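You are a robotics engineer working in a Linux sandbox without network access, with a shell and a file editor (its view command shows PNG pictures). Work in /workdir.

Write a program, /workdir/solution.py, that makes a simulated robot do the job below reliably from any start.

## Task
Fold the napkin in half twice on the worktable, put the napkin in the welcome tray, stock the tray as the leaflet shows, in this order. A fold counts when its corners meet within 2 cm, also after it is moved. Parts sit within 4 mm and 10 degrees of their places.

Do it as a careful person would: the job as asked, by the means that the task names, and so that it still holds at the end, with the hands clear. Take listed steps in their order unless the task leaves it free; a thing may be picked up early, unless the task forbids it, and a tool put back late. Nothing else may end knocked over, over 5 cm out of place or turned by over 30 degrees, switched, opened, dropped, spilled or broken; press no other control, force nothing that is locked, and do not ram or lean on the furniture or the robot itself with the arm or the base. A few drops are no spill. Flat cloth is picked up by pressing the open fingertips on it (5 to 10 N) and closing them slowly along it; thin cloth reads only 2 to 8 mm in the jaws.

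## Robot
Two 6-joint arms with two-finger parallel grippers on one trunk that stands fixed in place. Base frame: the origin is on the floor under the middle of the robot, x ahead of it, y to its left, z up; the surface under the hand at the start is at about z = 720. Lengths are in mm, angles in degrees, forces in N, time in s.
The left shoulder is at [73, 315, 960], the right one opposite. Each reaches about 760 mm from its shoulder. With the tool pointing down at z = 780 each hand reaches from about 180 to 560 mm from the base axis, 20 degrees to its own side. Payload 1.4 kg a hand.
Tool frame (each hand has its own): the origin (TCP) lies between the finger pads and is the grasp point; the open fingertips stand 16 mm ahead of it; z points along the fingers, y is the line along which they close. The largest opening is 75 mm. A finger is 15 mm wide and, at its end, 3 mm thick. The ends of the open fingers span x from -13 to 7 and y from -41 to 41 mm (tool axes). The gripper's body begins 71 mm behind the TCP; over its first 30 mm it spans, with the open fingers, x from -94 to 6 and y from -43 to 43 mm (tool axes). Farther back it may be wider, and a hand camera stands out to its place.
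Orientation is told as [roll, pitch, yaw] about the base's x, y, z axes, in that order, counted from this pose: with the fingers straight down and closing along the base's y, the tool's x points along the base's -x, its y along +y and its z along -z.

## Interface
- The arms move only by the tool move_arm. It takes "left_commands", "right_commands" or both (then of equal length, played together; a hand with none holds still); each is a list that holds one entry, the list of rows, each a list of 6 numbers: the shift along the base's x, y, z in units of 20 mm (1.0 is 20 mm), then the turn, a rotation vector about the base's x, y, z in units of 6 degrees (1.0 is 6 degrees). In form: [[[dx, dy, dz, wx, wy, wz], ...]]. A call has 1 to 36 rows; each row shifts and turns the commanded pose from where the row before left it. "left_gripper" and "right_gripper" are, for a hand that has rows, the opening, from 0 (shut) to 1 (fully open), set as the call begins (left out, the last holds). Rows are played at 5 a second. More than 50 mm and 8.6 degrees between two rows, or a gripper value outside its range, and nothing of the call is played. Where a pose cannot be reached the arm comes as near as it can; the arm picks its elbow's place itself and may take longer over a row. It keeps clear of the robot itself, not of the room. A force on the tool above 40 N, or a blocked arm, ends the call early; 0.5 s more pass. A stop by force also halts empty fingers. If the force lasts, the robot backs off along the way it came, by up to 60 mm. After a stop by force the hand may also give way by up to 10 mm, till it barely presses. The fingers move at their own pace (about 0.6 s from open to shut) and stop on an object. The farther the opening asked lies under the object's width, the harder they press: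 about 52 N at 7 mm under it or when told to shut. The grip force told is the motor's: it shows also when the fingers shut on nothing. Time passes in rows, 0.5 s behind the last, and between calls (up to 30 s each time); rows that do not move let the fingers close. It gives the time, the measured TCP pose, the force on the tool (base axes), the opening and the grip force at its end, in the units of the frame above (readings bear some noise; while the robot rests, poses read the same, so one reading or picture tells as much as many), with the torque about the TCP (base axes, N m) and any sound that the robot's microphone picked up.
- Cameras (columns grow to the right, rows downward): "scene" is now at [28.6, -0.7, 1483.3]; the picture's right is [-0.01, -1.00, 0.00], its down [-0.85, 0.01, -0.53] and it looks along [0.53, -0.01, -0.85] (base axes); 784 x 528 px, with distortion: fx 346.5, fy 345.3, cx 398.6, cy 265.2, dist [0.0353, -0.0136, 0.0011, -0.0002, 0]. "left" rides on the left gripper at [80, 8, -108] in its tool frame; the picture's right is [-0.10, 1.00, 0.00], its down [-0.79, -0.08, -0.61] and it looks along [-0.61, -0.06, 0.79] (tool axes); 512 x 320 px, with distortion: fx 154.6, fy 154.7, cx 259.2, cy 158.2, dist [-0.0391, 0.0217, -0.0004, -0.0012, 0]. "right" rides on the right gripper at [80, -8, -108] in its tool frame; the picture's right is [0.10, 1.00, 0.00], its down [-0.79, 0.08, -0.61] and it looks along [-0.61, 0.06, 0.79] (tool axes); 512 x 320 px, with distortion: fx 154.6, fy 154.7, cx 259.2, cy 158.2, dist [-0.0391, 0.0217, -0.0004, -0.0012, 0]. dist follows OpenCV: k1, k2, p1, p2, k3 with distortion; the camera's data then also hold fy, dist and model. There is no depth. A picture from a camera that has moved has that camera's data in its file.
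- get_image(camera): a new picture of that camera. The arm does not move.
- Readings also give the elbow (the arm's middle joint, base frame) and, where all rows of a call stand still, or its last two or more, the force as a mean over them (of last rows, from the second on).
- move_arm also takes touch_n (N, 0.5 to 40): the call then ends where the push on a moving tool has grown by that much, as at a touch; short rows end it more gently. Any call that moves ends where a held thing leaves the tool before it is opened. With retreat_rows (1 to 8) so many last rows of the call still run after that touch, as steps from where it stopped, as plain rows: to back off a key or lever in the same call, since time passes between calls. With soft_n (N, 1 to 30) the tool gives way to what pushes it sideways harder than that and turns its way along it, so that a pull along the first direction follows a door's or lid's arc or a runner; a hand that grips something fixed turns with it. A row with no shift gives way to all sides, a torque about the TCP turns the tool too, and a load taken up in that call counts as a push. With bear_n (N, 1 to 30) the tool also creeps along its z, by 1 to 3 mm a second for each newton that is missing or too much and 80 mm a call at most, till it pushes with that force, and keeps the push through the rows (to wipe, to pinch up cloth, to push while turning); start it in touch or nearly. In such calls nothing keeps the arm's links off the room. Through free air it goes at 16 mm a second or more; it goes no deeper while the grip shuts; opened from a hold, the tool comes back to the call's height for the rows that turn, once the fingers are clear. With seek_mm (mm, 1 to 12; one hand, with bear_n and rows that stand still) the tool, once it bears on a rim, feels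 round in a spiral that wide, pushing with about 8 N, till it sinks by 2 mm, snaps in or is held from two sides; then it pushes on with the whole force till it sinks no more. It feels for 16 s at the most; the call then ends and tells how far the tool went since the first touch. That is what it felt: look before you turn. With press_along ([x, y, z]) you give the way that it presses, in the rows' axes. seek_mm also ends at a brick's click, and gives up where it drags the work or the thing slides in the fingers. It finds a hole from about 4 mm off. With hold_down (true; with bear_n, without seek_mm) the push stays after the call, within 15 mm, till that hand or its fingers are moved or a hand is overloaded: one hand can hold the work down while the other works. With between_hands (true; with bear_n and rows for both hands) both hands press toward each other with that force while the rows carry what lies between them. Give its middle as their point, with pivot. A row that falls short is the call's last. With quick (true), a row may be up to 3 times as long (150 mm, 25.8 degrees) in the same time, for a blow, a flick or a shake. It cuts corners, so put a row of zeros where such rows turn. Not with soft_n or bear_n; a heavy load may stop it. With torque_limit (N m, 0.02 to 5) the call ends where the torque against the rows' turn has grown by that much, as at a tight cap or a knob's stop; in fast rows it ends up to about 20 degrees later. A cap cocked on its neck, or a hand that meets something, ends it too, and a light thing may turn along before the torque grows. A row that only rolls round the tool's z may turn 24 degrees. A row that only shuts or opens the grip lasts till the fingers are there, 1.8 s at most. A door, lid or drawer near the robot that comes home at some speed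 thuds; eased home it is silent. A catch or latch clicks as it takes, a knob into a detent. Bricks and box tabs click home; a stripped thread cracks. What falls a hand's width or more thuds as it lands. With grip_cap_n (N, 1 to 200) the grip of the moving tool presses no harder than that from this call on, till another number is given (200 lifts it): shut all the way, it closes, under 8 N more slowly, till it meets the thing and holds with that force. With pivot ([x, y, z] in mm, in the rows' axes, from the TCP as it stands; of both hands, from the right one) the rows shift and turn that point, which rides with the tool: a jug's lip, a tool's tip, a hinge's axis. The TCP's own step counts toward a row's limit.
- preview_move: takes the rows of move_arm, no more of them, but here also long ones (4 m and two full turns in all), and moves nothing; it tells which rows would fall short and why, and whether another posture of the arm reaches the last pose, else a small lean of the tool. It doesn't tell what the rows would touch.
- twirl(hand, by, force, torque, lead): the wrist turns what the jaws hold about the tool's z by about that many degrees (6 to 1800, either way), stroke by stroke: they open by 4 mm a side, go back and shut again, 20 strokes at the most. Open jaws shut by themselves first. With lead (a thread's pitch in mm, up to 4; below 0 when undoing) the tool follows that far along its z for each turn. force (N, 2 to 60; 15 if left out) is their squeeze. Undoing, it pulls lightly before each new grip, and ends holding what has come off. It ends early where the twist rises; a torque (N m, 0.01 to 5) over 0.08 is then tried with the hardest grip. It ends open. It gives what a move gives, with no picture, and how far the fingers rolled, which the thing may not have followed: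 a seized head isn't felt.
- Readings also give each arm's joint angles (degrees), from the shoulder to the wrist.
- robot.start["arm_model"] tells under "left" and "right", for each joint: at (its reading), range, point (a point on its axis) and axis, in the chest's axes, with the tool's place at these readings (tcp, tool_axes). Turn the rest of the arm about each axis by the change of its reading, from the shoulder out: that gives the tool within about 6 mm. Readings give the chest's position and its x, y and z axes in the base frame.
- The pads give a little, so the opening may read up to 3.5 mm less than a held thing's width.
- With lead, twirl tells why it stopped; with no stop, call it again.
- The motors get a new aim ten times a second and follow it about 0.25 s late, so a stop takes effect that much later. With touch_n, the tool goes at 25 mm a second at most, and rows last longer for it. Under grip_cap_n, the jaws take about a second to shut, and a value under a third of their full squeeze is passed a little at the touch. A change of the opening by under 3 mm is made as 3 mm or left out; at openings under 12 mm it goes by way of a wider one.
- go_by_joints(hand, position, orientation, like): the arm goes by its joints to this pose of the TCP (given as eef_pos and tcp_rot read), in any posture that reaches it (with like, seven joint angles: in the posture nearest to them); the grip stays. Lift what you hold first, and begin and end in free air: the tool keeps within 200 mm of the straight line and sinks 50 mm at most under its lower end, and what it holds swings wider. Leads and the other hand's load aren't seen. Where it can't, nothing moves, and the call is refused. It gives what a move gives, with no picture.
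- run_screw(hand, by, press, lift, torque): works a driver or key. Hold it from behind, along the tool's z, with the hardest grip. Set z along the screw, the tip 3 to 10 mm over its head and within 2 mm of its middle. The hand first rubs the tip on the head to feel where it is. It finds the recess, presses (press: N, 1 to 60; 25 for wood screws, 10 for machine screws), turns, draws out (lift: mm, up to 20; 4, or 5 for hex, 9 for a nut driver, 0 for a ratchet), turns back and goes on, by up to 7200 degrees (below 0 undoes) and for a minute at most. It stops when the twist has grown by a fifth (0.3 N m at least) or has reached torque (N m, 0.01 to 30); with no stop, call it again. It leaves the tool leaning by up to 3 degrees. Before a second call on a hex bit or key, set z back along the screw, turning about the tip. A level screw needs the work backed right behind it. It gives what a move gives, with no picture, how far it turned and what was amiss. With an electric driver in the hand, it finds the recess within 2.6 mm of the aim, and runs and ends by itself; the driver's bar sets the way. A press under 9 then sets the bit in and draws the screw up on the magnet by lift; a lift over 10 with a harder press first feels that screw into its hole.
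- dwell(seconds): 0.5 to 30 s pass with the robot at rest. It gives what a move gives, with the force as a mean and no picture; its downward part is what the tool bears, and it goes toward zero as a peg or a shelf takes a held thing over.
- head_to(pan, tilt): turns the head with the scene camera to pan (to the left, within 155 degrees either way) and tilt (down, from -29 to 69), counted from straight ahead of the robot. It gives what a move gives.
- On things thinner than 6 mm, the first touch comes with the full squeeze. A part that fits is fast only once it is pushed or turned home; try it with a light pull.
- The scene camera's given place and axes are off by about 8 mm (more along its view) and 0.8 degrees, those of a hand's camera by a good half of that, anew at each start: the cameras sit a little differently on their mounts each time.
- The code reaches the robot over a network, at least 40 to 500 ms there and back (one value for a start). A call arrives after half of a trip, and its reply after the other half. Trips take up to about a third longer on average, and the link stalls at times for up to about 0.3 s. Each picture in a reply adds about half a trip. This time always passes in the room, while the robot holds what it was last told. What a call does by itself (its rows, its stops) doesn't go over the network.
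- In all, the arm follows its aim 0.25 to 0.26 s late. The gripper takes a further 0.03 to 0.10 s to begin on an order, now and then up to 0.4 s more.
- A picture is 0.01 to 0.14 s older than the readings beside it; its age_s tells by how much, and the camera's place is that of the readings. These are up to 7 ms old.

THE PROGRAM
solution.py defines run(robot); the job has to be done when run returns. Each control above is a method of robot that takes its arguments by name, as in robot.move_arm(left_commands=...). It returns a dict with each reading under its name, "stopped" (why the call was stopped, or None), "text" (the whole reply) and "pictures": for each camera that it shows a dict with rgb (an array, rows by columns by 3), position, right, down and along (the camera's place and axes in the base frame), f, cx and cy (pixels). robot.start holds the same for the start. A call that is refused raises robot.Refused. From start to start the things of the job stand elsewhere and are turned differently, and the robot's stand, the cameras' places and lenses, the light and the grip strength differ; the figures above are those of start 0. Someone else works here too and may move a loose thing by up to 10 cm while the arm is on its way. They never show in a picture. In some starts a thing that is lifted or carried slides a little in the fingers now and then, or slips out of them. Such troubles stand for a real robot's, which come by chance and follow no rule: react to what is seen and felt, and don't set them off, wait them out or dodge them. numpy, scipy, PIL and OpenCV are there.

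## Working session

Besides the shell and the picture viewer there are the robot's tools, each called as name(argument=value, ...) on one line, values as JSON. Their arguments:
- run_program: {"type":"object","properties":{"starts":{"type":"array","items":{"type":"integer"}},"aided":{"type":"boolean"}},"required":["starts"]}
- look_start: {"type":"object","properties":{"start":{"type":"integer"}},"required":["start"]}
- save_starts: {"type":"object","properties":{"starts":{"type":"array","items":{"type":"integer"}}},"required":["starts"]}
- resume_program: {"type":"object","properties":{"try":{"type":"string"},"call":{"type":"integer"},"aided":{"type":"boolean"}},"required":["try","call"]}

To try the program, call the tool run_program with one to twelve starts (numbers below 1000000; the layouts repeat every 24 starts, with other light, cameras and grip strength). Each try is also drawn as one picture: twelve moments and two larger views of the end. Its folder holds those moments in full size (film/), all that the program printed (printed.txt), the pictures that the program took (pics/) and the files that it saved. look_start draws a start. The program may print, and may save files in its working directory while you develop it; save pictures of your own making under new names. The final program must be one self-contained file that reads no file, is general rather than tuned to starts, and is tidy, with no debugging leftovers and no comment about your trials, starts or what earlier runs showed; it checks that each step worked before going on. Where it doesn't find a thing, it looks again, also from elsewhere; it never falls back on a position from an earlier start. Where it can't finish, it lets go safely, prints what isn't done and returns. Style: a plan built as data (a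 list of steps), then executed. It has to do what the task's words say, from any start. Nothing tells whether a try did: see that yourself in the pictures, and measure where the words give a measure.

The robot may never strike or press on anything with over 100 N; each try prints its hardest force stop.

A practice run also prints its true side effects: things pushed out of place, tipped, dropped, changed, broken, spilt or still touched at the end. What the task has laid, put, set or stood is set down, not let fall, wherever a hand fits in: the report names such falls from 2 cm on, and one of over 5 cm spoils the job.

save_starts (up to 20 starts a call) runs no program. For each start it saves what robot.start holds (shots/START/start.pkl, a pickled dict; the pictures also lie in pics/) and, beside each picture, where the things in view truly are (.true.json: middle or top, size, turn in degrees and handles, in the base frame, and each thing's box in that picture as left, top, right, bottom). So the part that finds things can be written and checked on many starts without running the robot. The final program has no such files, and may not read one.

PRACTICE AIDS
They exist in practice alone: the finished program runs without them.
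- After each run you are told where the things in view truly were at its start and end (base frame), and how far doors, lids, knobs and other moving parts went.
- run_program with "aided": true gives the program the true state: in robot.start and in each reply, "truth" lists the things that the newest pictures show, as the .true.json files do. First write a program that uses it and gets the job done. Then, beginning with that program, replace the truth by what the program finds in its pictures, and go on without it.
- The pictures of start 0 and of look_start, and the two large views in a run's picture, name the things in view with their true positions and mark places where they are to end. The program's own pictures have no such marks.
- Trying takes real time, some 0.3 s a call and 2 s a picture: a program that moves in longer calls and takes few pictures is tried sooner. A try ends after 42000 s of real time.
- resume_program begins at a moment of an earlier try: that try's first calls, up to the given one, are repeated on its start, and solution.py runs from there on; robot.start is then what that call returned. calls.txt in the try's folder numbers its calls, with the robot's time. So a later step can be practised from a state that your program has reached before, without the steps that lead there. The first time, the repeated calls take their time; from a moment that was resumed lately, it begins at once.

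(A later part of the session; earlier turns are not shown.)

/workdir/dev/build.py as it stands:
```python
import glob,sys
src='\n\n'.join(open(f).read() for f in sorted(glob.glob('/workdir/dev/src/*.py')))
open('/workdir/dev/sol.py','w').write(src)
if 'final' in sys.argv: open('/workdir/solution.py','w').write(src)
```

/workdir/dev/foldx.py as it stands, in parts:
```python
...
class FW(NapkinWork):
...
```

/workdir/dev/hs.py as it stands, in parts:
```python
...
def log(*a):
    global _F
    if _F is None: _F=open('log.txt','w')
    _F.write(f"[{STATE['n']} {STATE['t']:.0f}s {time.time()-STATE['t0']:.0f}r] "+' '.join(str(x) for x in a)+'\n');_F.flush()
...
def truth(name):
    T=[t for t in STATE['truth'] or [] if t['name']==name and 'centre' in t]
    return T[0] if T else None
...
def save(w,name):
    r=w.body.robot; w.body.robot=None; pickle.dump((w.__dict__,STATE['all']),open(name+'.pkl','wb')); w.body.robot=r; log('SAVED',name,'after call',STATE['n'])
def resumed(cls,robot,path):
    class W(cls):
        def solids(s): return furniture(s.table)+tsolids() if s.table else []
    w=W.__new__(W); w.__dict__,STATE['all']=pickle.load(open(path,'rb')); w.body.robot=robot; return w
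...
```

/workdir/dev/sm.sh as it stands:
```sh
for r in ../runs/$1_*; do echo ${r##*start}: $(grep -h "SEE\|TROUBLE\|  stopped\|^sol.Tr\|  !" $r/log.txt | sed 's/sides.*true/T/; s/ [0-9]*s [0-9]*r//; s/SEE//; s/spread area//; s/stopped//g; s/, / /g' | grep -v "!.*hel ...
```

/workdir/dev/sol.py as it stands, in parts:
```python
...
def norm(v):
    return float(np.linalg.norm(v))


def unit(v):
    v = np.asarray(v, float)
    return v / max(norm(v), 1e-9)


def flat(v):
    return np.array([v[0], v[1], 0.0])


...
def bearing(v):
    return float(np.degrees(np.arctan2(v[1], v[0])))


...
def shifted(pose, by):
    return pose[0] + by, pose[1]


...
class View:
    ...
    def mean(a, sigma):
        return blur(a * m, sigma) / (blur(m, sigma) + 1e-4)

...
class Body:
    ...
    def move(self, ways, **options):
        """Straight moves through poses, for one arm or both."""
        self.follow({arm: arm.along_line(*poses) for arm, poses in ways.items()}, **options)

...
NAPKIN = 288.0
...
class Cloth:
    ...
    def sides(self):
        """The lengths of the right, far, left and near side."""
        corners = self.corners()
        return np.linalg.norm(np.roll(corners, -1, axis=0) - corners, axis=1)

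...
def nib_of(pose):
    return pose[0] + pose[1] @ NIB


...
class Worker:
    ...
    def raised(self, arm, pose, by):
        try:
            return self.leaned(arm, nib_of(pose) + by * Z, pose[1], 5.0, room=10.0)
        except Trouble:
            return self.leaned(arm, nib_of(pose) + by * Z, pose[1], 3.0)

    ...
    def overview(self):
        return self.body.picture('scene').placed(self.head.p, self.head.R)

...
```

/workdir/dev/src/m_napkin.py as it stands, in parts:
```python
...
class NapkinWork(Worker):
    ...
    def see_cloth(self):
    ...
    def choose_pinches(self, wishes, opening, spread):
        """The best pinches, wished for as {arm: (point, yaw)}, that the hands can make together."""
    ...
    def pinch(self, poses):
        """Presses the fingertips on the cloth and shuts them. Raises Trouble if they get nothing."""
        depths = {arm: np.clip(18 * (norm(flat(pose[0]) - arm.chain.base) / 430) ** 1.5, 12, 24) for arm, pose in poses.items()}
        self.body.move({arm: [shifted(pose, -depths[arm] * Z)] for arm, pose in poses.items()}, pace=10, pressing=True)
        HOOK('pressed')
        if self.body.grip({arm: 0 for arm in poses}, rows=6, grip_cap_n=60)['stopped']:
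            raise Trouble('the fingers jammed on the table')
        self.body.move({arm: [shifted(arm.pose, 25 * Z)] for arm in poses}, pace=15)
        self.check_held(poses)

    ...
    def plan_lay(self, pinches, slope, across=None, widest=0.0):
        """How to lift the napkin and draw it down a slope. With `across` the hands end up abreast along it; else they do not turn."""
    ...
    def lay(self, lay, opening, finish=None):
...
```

View /workdir/dev/a.png

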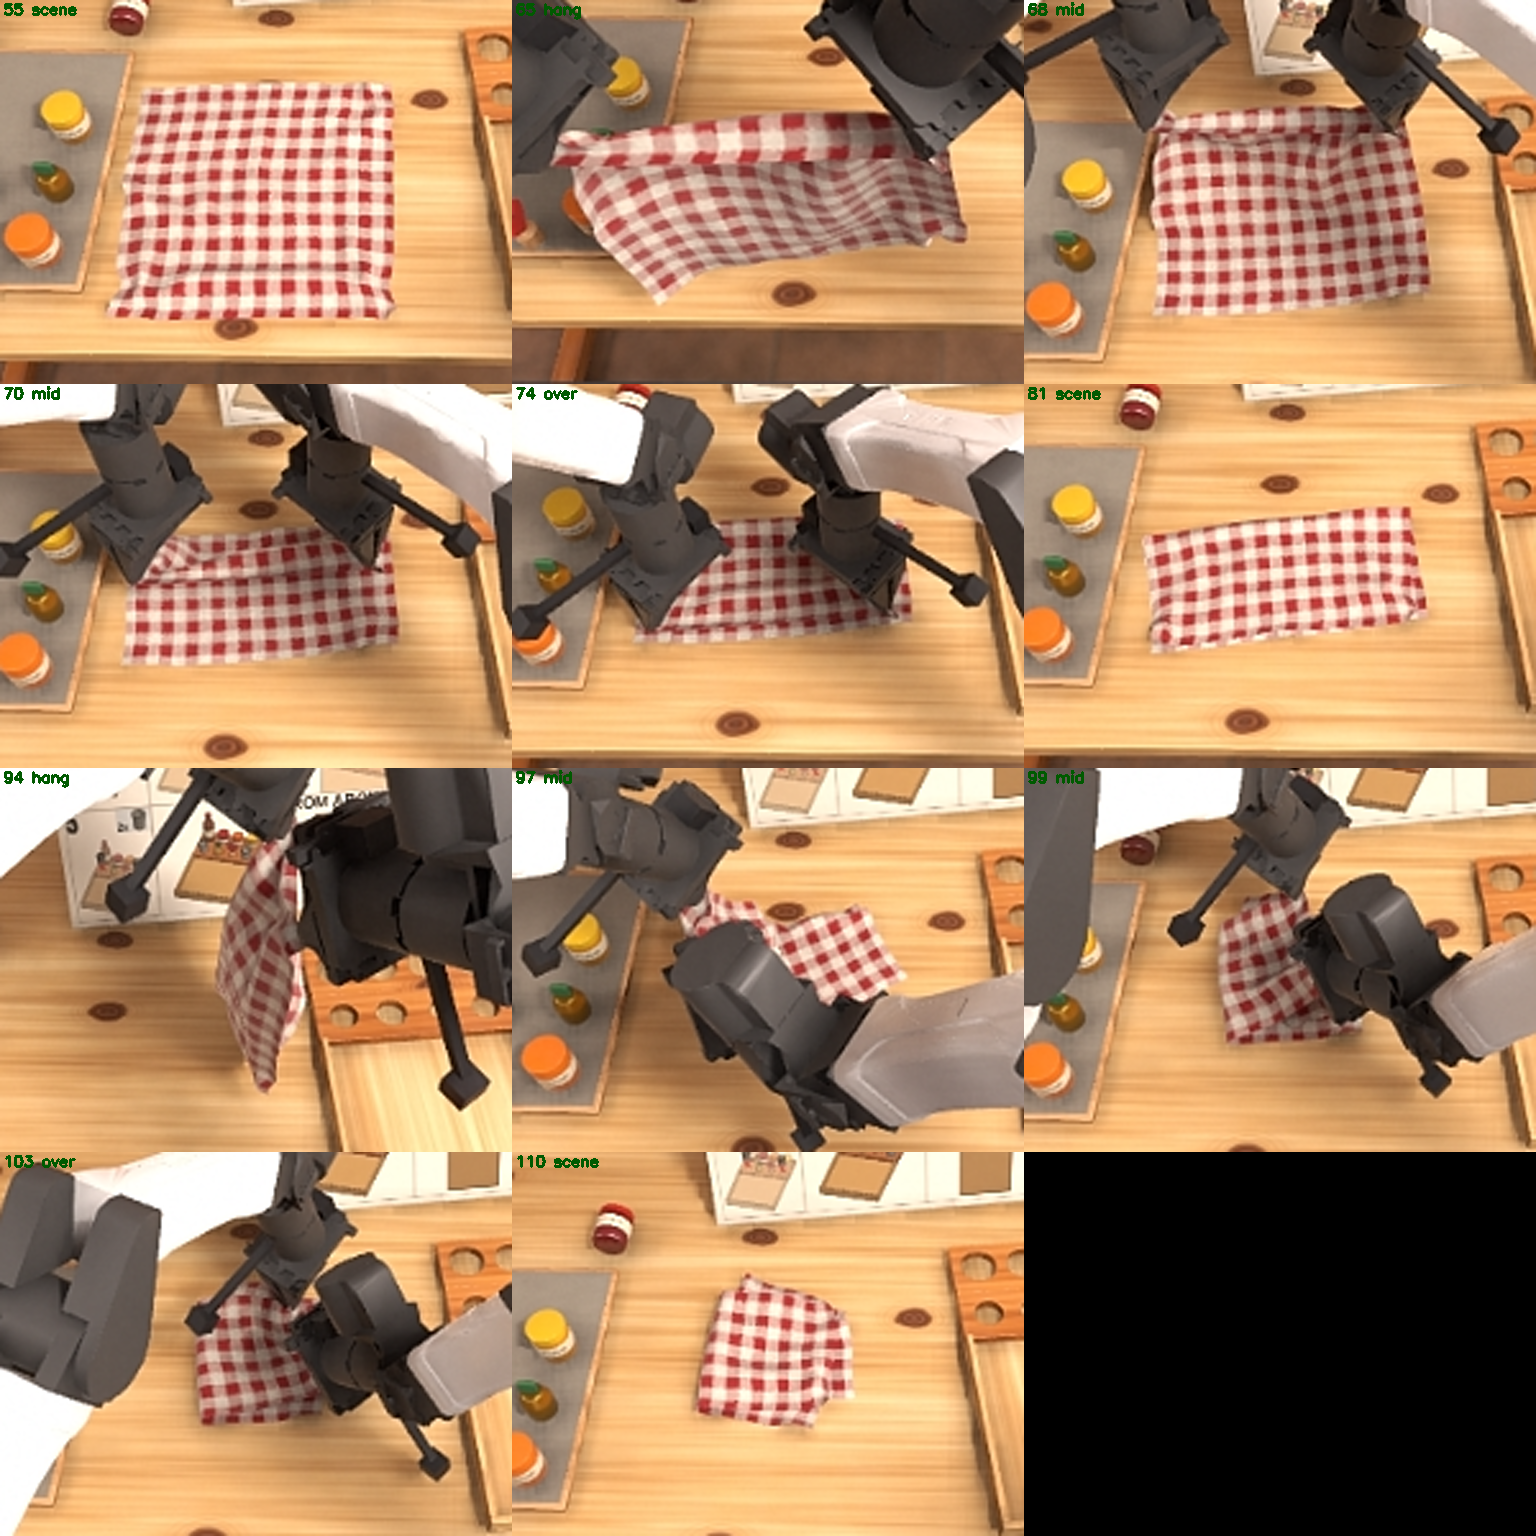

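```bash
cd /workdir/dev
python - <<'E'
s=open('src/m_napkin.py').read()
s=s.replace("self.body.move({arm: [shifted(arm.pose, 25 * Z)] for arm in poses}, pace=15)","self.body.move({arm: [self.raised(arm, pose, 25)] for arm, pose in poses.items()}, pace=15)")
open('src/m_napkin.py','w').write(s)
E
python build.py
cat > p_ridge.py <<'E'
import sys; sys.path.insert(0,'/workdir/dev')
from foldx import *
def OC(): return np.array(truth('napkin')['own_corners'],float)
def gaps():
    oc=OC(); return [round(norm(oc[i]-oc[j])) for i,j in ((0,1),(2,3),(1,2),(3,0),(0,2),(1,3))]
def hooks(w):
    def hook(tag,pinches=None):
        if tag=='plan':
            STATE['pics'][-1]['poses']=[p.pose for p in pinches.values()]; log('PLAN',[(p.point.round(),round(p.yaw),p.lean) for p in pinches.values()]); return
        log('  ',tag,*[f'{a.name[0]} open {a.opening} nib {nib_of(a.pose)}' for a in w.arms])
        if tag in('hang','over','down'): w.overview(); STATE['pics'][-1]['tag']=tag
    sol.HOOK=hook
def see(w,tag):
    c=w.see_cloth(); STATE['pics'][-1]['cloth']=c; log('SEE',tag,'area',round(c.area/NAPKIN**2,2),'sides',c.sides().round(),'true',truth('napkin')['lies_open'],gaps()); return c
def ccw():
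    oc=OC(); oc[:,2]=720; return oc[np.argsort([bearing(p-oc.mean(0)) for p in oc])]
@guarded
def run(robot):
    log(os.getcwd()); import re; n=int(re.findall(r'start(\d+)',os.getcwd())[-1])
    w=resumed(FW,robot,f'/workdir/runs/018_start{n}/flat.pkl'); hooks(w); see(w,'flat')
    a,b,c,d=ccw(); R=a+144*unit(b-a); L=d+144*unit(c-d); across=unit(L-R)
    p=w.choose_pinches({w.left:(L-18*across,bearing(across)),w.right:(R+18*across,bearing(across))},44,0)
    end=(L+R)/2; start=end-200*X
    w.lay(w.plan_lay(p,[start+175*Z,start+150*Z,end+7*Z],None,262),44); see(w,'fold1'); save(w,'half')
E
cp p_ridge.py ../solution.py
```

```text
(no output)
```

resume_program(try="018_start136", call=57, aided=true)

```text
start 136: the program ran to its end; ended at 187 s after 21 calls; force stops 0; side effects: none; picture: runs/019_start136/film.png
truly, at the start (base frame, mm): napkin middle [407.0, 40.0, 742.0], its own corners [[412.0, 38.0, 720.0], [453.0, -40.0, 725.0], [351.0, 6.0, 721.0], [414.0, 132.0, 721.0]], 20% lying open; worktable top [610.0, -5.0, 720.0], turned -90.0 degrees; welcome tray top [545.0, -390.0, 726.0], turned 104.0 degrees; welcome tray middle [483.0, -405.0, 734.0], turned 104.0 degrees; schnapps flask middle [539.0, 496.0, 740.0], turned 2.0 degrees; cranberry jam jar middle [551.0, 266.0, 753.0], turned 166.0 degrees; apricot jam jar middle [261.0, 265.0, 753.0], turned -21.0 degrees; little honey jar middle [445.0, 290.0, 753.0], turned -90.0 degrees; pewter cup middle [278.0, 411.0, 751.0], turned 143.0 degrees; pewter cup middle [370.0, 370.0, 751.0], turned -90.0 degrees; souvenir cow bell middle [370.0, 290.0, 757.0], turned -90.0 degrees; wooden heart middle [267.0, 329.0, 759.0], turned -140.0 degrees; pantry board middle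 [410.0, 330.0, 724.0], turned -90.0 degrees
truly, at the end (base frame, mm): napkin middle [347.0, 10.0, 723.0], its own corners [[280.0, 158.0, 730.0], [286.0, 154.0, 728.0], [279.0, -136.0, 725.0], [274.0, -132.0, 732.0]], 50% lying open; worktable top [610.0, -5.0, 720.0], turned -90.0 degrees; welcome tray top [545.0, -390.0, 726.0], turned 104.0 degrees; welcome tray middle [483.0, -405.0, 734.0], turned 104.0 degrees; schnapps flask middle [539.0, 496.0, 740.0], turned 2.0 degrees; cranberry jam jar middle [551.0, 266.0, 753.0], turned 166.0 degrees; apricot jam jar middle [261.0, 265.0, 753.0], turned -21.0 degrees; little honey jar middle [445.0, 290.0, 753.0], turned -90.0 degrees; pewter cup middle [278.0, 411.0, 751.0], turned 143.0 degrees; pewter cup middle [370.0, 370.0, 751.0], turned -90.0 degrees; souvenir cow bell middle [370.0, 290.0, 757.0], turned -90.0 degrees; wooden heart middle [267.0, 329.0, 759.0], turned -140.0 degrees
```

```bash
cd /workdir; cmp solution.py dev/p_ridge.py; ls runs | tail -3
```

```text
018_start51
018_start77
019_start136
```

resume_program(try="018_start77", call=106, aided=true)

```text
start 77: the program ran to its end; ended at 314 s after 24 calls; force stops 0; side effects: none; picture: runs/020_start77/film.png
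truly, at the start (base frame, mm): napkin middle [457.0, 40.0, 742.0], its own corners [[462.0, 38.0, 720.0], [503.0, -40.0, 725.0], [401.0, 6.0, 721.0], [464.0, 132.0, 721.0]], 20% lying open; worktable top [660.0, -5.0, 720.0], turned -90.0 degrees; welcome tray top [485.0, -279.0, 726.0], turned 180.0 degrees; welcome tray middle [485.0, -342.0, 734.0], turned 180.0 degrees; schnapps flask middle [541.0, 495.0, 740.0], turned 1.0 degrees; cranberry jam jar middle [592.0, 264.0, 753.0], turned -176.0 degrees; apricot jam jar middle [258.0, 251.0, 739.0], turned 107.0 degrees; little honey jar middle [644.0, 383.0, 740.0], turned -89.0 degrees; pewter cup middle [487.0, 371.0, 751.0], turned -88.0 degrees; pewter cup middle [398.0, 463.0, 736.0], turned -8.0 degrees; souvenir cow bell middle [415.0, 288.0, 757.0], turned -88.0 degrees; wooden heart middle [311.0, 468.0, 730.0], turned 8.0 degrees; pantry board middle [454.0, 329.0, 724.0], turned -88.0 degrees
truly, at the end (base frame, mm): napkin middle [380.0, 30.0, 722.0], its own corners [[321.0, -121.0, 722.0], [300.0, 168.0, 721.0], [306.0, 172.0, 721.0], [324.0, -121.0, 721.0]], 50% lying open; worktable top [660.0, -5.0, 720.0], turned -90.0 degrees; welcome tray top [485.0, -279.0, 726.0], turned 180.0 degrees; welcome tray middle [485.0, -342.0, 734.0], turned 180.0 degrees; schnapps flask middle [541.0, 495.0, 740.0], turned 1.0 degrees; cranberry jam jar middle [592.0, 264.0, 753.0], turned -176.0 degrees; apricot jam jar middle [258.0, 251.0, 739.0], turned 107.0 degrees; little honey jar middle [644.0, 383.0, 740.0], turned -89.0 degrees; pewter cup middle [487.0, 371.0, 751.0], turned -88.0 degrees; pewter cup middle [398.0, 463.0, 736.0], turned -8.0 degrees; souvenir cow bell middle [415.0, 288.0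, 757.0], turned -88.0 degrees; wooden heart middle [311.0, 468.0, 730.0], turned 8.0 degrees
```

resume_program(try="018_start165", call=55, aided=true)

```text
start 165: the program ran to its end; ended at 188 s after 22 calls; force stops 0; side effects: none; picture: runs/021_start165/film.png
truly, at the start (base frame, mm): napkin middle [457.0, 90.0, 742.0], its own corners [[462.0, 88.0, 720.0], [503.0, 10.0, 725.0], [401.0, 56.0, 721.0], [464.0, 182.0, 721.0]], 20% lying open; worktable top [660.0, 45.0, 720.0], turned -90.0 degrees; welcome tray top [414.0, -233.0, 726.0], turned -84.0 degrees; welcome tray middle [476.0, -227.0, 734.0], turned -84.0 degrees; schnapps flask middle [650.0, 537.0, 740.0], turned -29.0 degrees; cranberry jam jar middle [659.0, 307.0, 740.0], turned 88.0 degrees; apricot jam jar middle [350.0, 340.0, 753.0], turned -90.0 degrees; little honey jar middle [495.0, 340.0, 753.0], turned -90.0 degrees; pewter cup middle [505.0, 513.0, 736.0], turned -2.0 degrees; pewter cup middle [420.0, 420.0, 751.0], turned -90.0 degrees; souvenir cow bell middle [420.0, 340.0, 757.0], turned -90.0 degrees; wooden heart middle [328.0, 401.0, 759.0], turned -170.0 degrees; pantry board middle [460.0, 380.0, 724.0], turned -90.0 degrees
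truly, at the end (base frame, mm): napkin middle [372.0, 125.0, 723.0], its own corners [[312.0, 271.0, 723.0], [323.0, -18.0, 721.0], [307.0, -20.0, 733.0], [296.0, 265.0, 722.0]], 51% lying open; worktable top [660.0, 45.0, 720.0], turned -90.0 degrees; welcome tray top [414.0, -233.0, 726.0], turned -84.0 degrees; welcome tray middle [476.0, -227.0, 734.0], turned -84.0 degrees; schnapps flask middle [650.0, 537.0, 740.0], turned -29.0 degrees; cranberry jam jar middle [659.0, 307.0, 740.0], turned 88.0 degrees; apricot jam jar middle [350.0, 340.0, 753.0], turned -90.0 degrees; little honey jar middle [495.0, 340.0, 753.0], turned -90.0 degrees; pewter cup middle [505.0, 513.0, 736.0], turned -2.0 degrees; pewter cup middle [420.0, 420.0, 751.0], turned -90.0 degrees; souvenir cow bell middle [420.0, 340.0, 757.0], turned -90.0 degrees; wooden heart middle [328.0, 401.0, 759.0], turned -170.0 degrees; pantry board middle [460.0, 380.0, 724.0], turned -90.0 degrees
```

resume_program(try="018_start108", call=113, aided=true)

```text
start 108: the program ran to its end; ended at 291 s after 1 calls; force stops 0; side effects: none; picture: runs/022_start108/film.png
truly, at the start (base frame, mm): napkin middle [507.0, 90.0, 742.0], its own corners [[512.0, 88.0, 720.0], [553.0, 10.0, 725.0], [451.0, 56.0, 721.0], [514.0, 182.0, 721.0]], 20% lying open; worktable top [710.0, 45.0, 720.0], turned -90.0 degrees; welcome tray top [476.0, -158.0, 726.0], turned -173.0 degrees; welcome tray middle [484.0, -220.0, 734.0], turned -173.0 degrees; schnapps flask middle [739.0, 458.0, 740.0], turned -86.0 degrees; cranberry jam jar middle [662.0, 263.0, 740.0], turned 9.0 degrees; apricot jam jar middle [397.0, 311.0, 753.0], turned 63.0 degrees; little honey jar middle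 [552.0, 342.0, 753.0], turned -86.0 degrees; pewter cup middle [659.0, 370.0, 751.0], turned 114.0 degrees; pewter cup middle [460.0, 437.0, 751.0], turned -21.0 degrees; souvenir cow bell middle [478.0, 337.0, 757.0], turned -86.0 degrees; wooden heart middle [587.0, 460.0, 759.0], turned -92.0 degrees; pantry board middle [515.0, 380.0, 724.0], turned -86.0 degrees
truly, at the end (base frame, mm): napkin middle [518.0, 113.0, 723.0], its own corners [[657.0, -32.0, 728.0], [636.0, 248.0, 721.0], [383.0, 257.0, 723.0], [374.0, -27.0, 725.0]], 88% lying open; worktable top [710.0, 45.0, 720.0], turned -90.0 degrees; welcome tray top [476.0, -158.0, 726.0], turned -173.0 degrees; welcome tray middle [484.0, -220.0, 734.0], turned -173.0 degrees; schnapps flask middle [739.0, 458.0, 740.0], turned -86.0 degrees; cranberry jam jar middle [662.0, 263.0, 740.0], turned 9.0 degrees; apricot jam jar middle [397.0, 311.0, 753.0], turned 63.0 degrees; little honey jar middle [552.0, 342.0, 753.0], turned -86.0 degrees; pewter cup middle [659.0, 370.0, 751.0], turned 114.0 degrees; pewter cup middle [460.0, 437.0, 751.0], turned -21.0 degrees; souvenir cow bell middle [478.0, 337.0, 757.0], turned -86.0 degrees; wooden heart middle [587.0, 460.0, 759.0], turned -92.0 degrees
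EXC 150*Z,end+7*Z],None,262),44); see(w,'fold1'); save(w,'half')
    ~~~~~^^^^^^^^^^^^^^^^^^^^^^^^^^^^^^^^^^^^^^^^^^^^^^^^^^^^^^^^^^^^^
  File "/workdir/dev/sol.py", line 1161, in lay
    HOOK('plan', lay.pinches)
                 ^^^^^^^^^^^
AttributeError: 'NoneType' object has no attribute 'pinches'
```

```bash
cd /workdir; ls dev dev/src; wc -l dev/src/*.py
```

```text
dev:
__pycache__
a.png
b.png
base.py
bot0.py
build.py
cl.py
cloths.pkl
edge.py
foldx.py
fric.py
fric2.py
hs.py
kin0.py
m0.png
m1.png
m2.png
m3.png
mock.py
mont.py
o.txt
p_fold.py
p_ridge.py
reach.py
rect.py
reg.py
reg19.pkl
reg2.pkl
reg44.pkl
reg8.pkl
sm.sh
sol.py
src
t1.py
t10.py
t11.py
t12.py
t13.py
t14.py
t15.py
t16.py
t17.py
t18.py
t19.py
t2.py
t20.py
t21.py
t3.py
t4.py
t5.py
t6.py
t7.py
t8.py
t9.py
tips.py
truth.txt
vw.py

dev/src:
a_geometry.py
b_table.py
c_arms.py
d_room.py
g_cloth.py
k_hands.py
m_napkin.py
  211 dev/src/a_geometry.py
  159 dev/src/b_table.py
  332 dev/src/c_arms.py
   35 dev/src/d_room.py
  130 dev/src/g_cloth.py
  102 dev/src/k_hands.py
  247 dev/src/m_napkin.py
 1216 total
```

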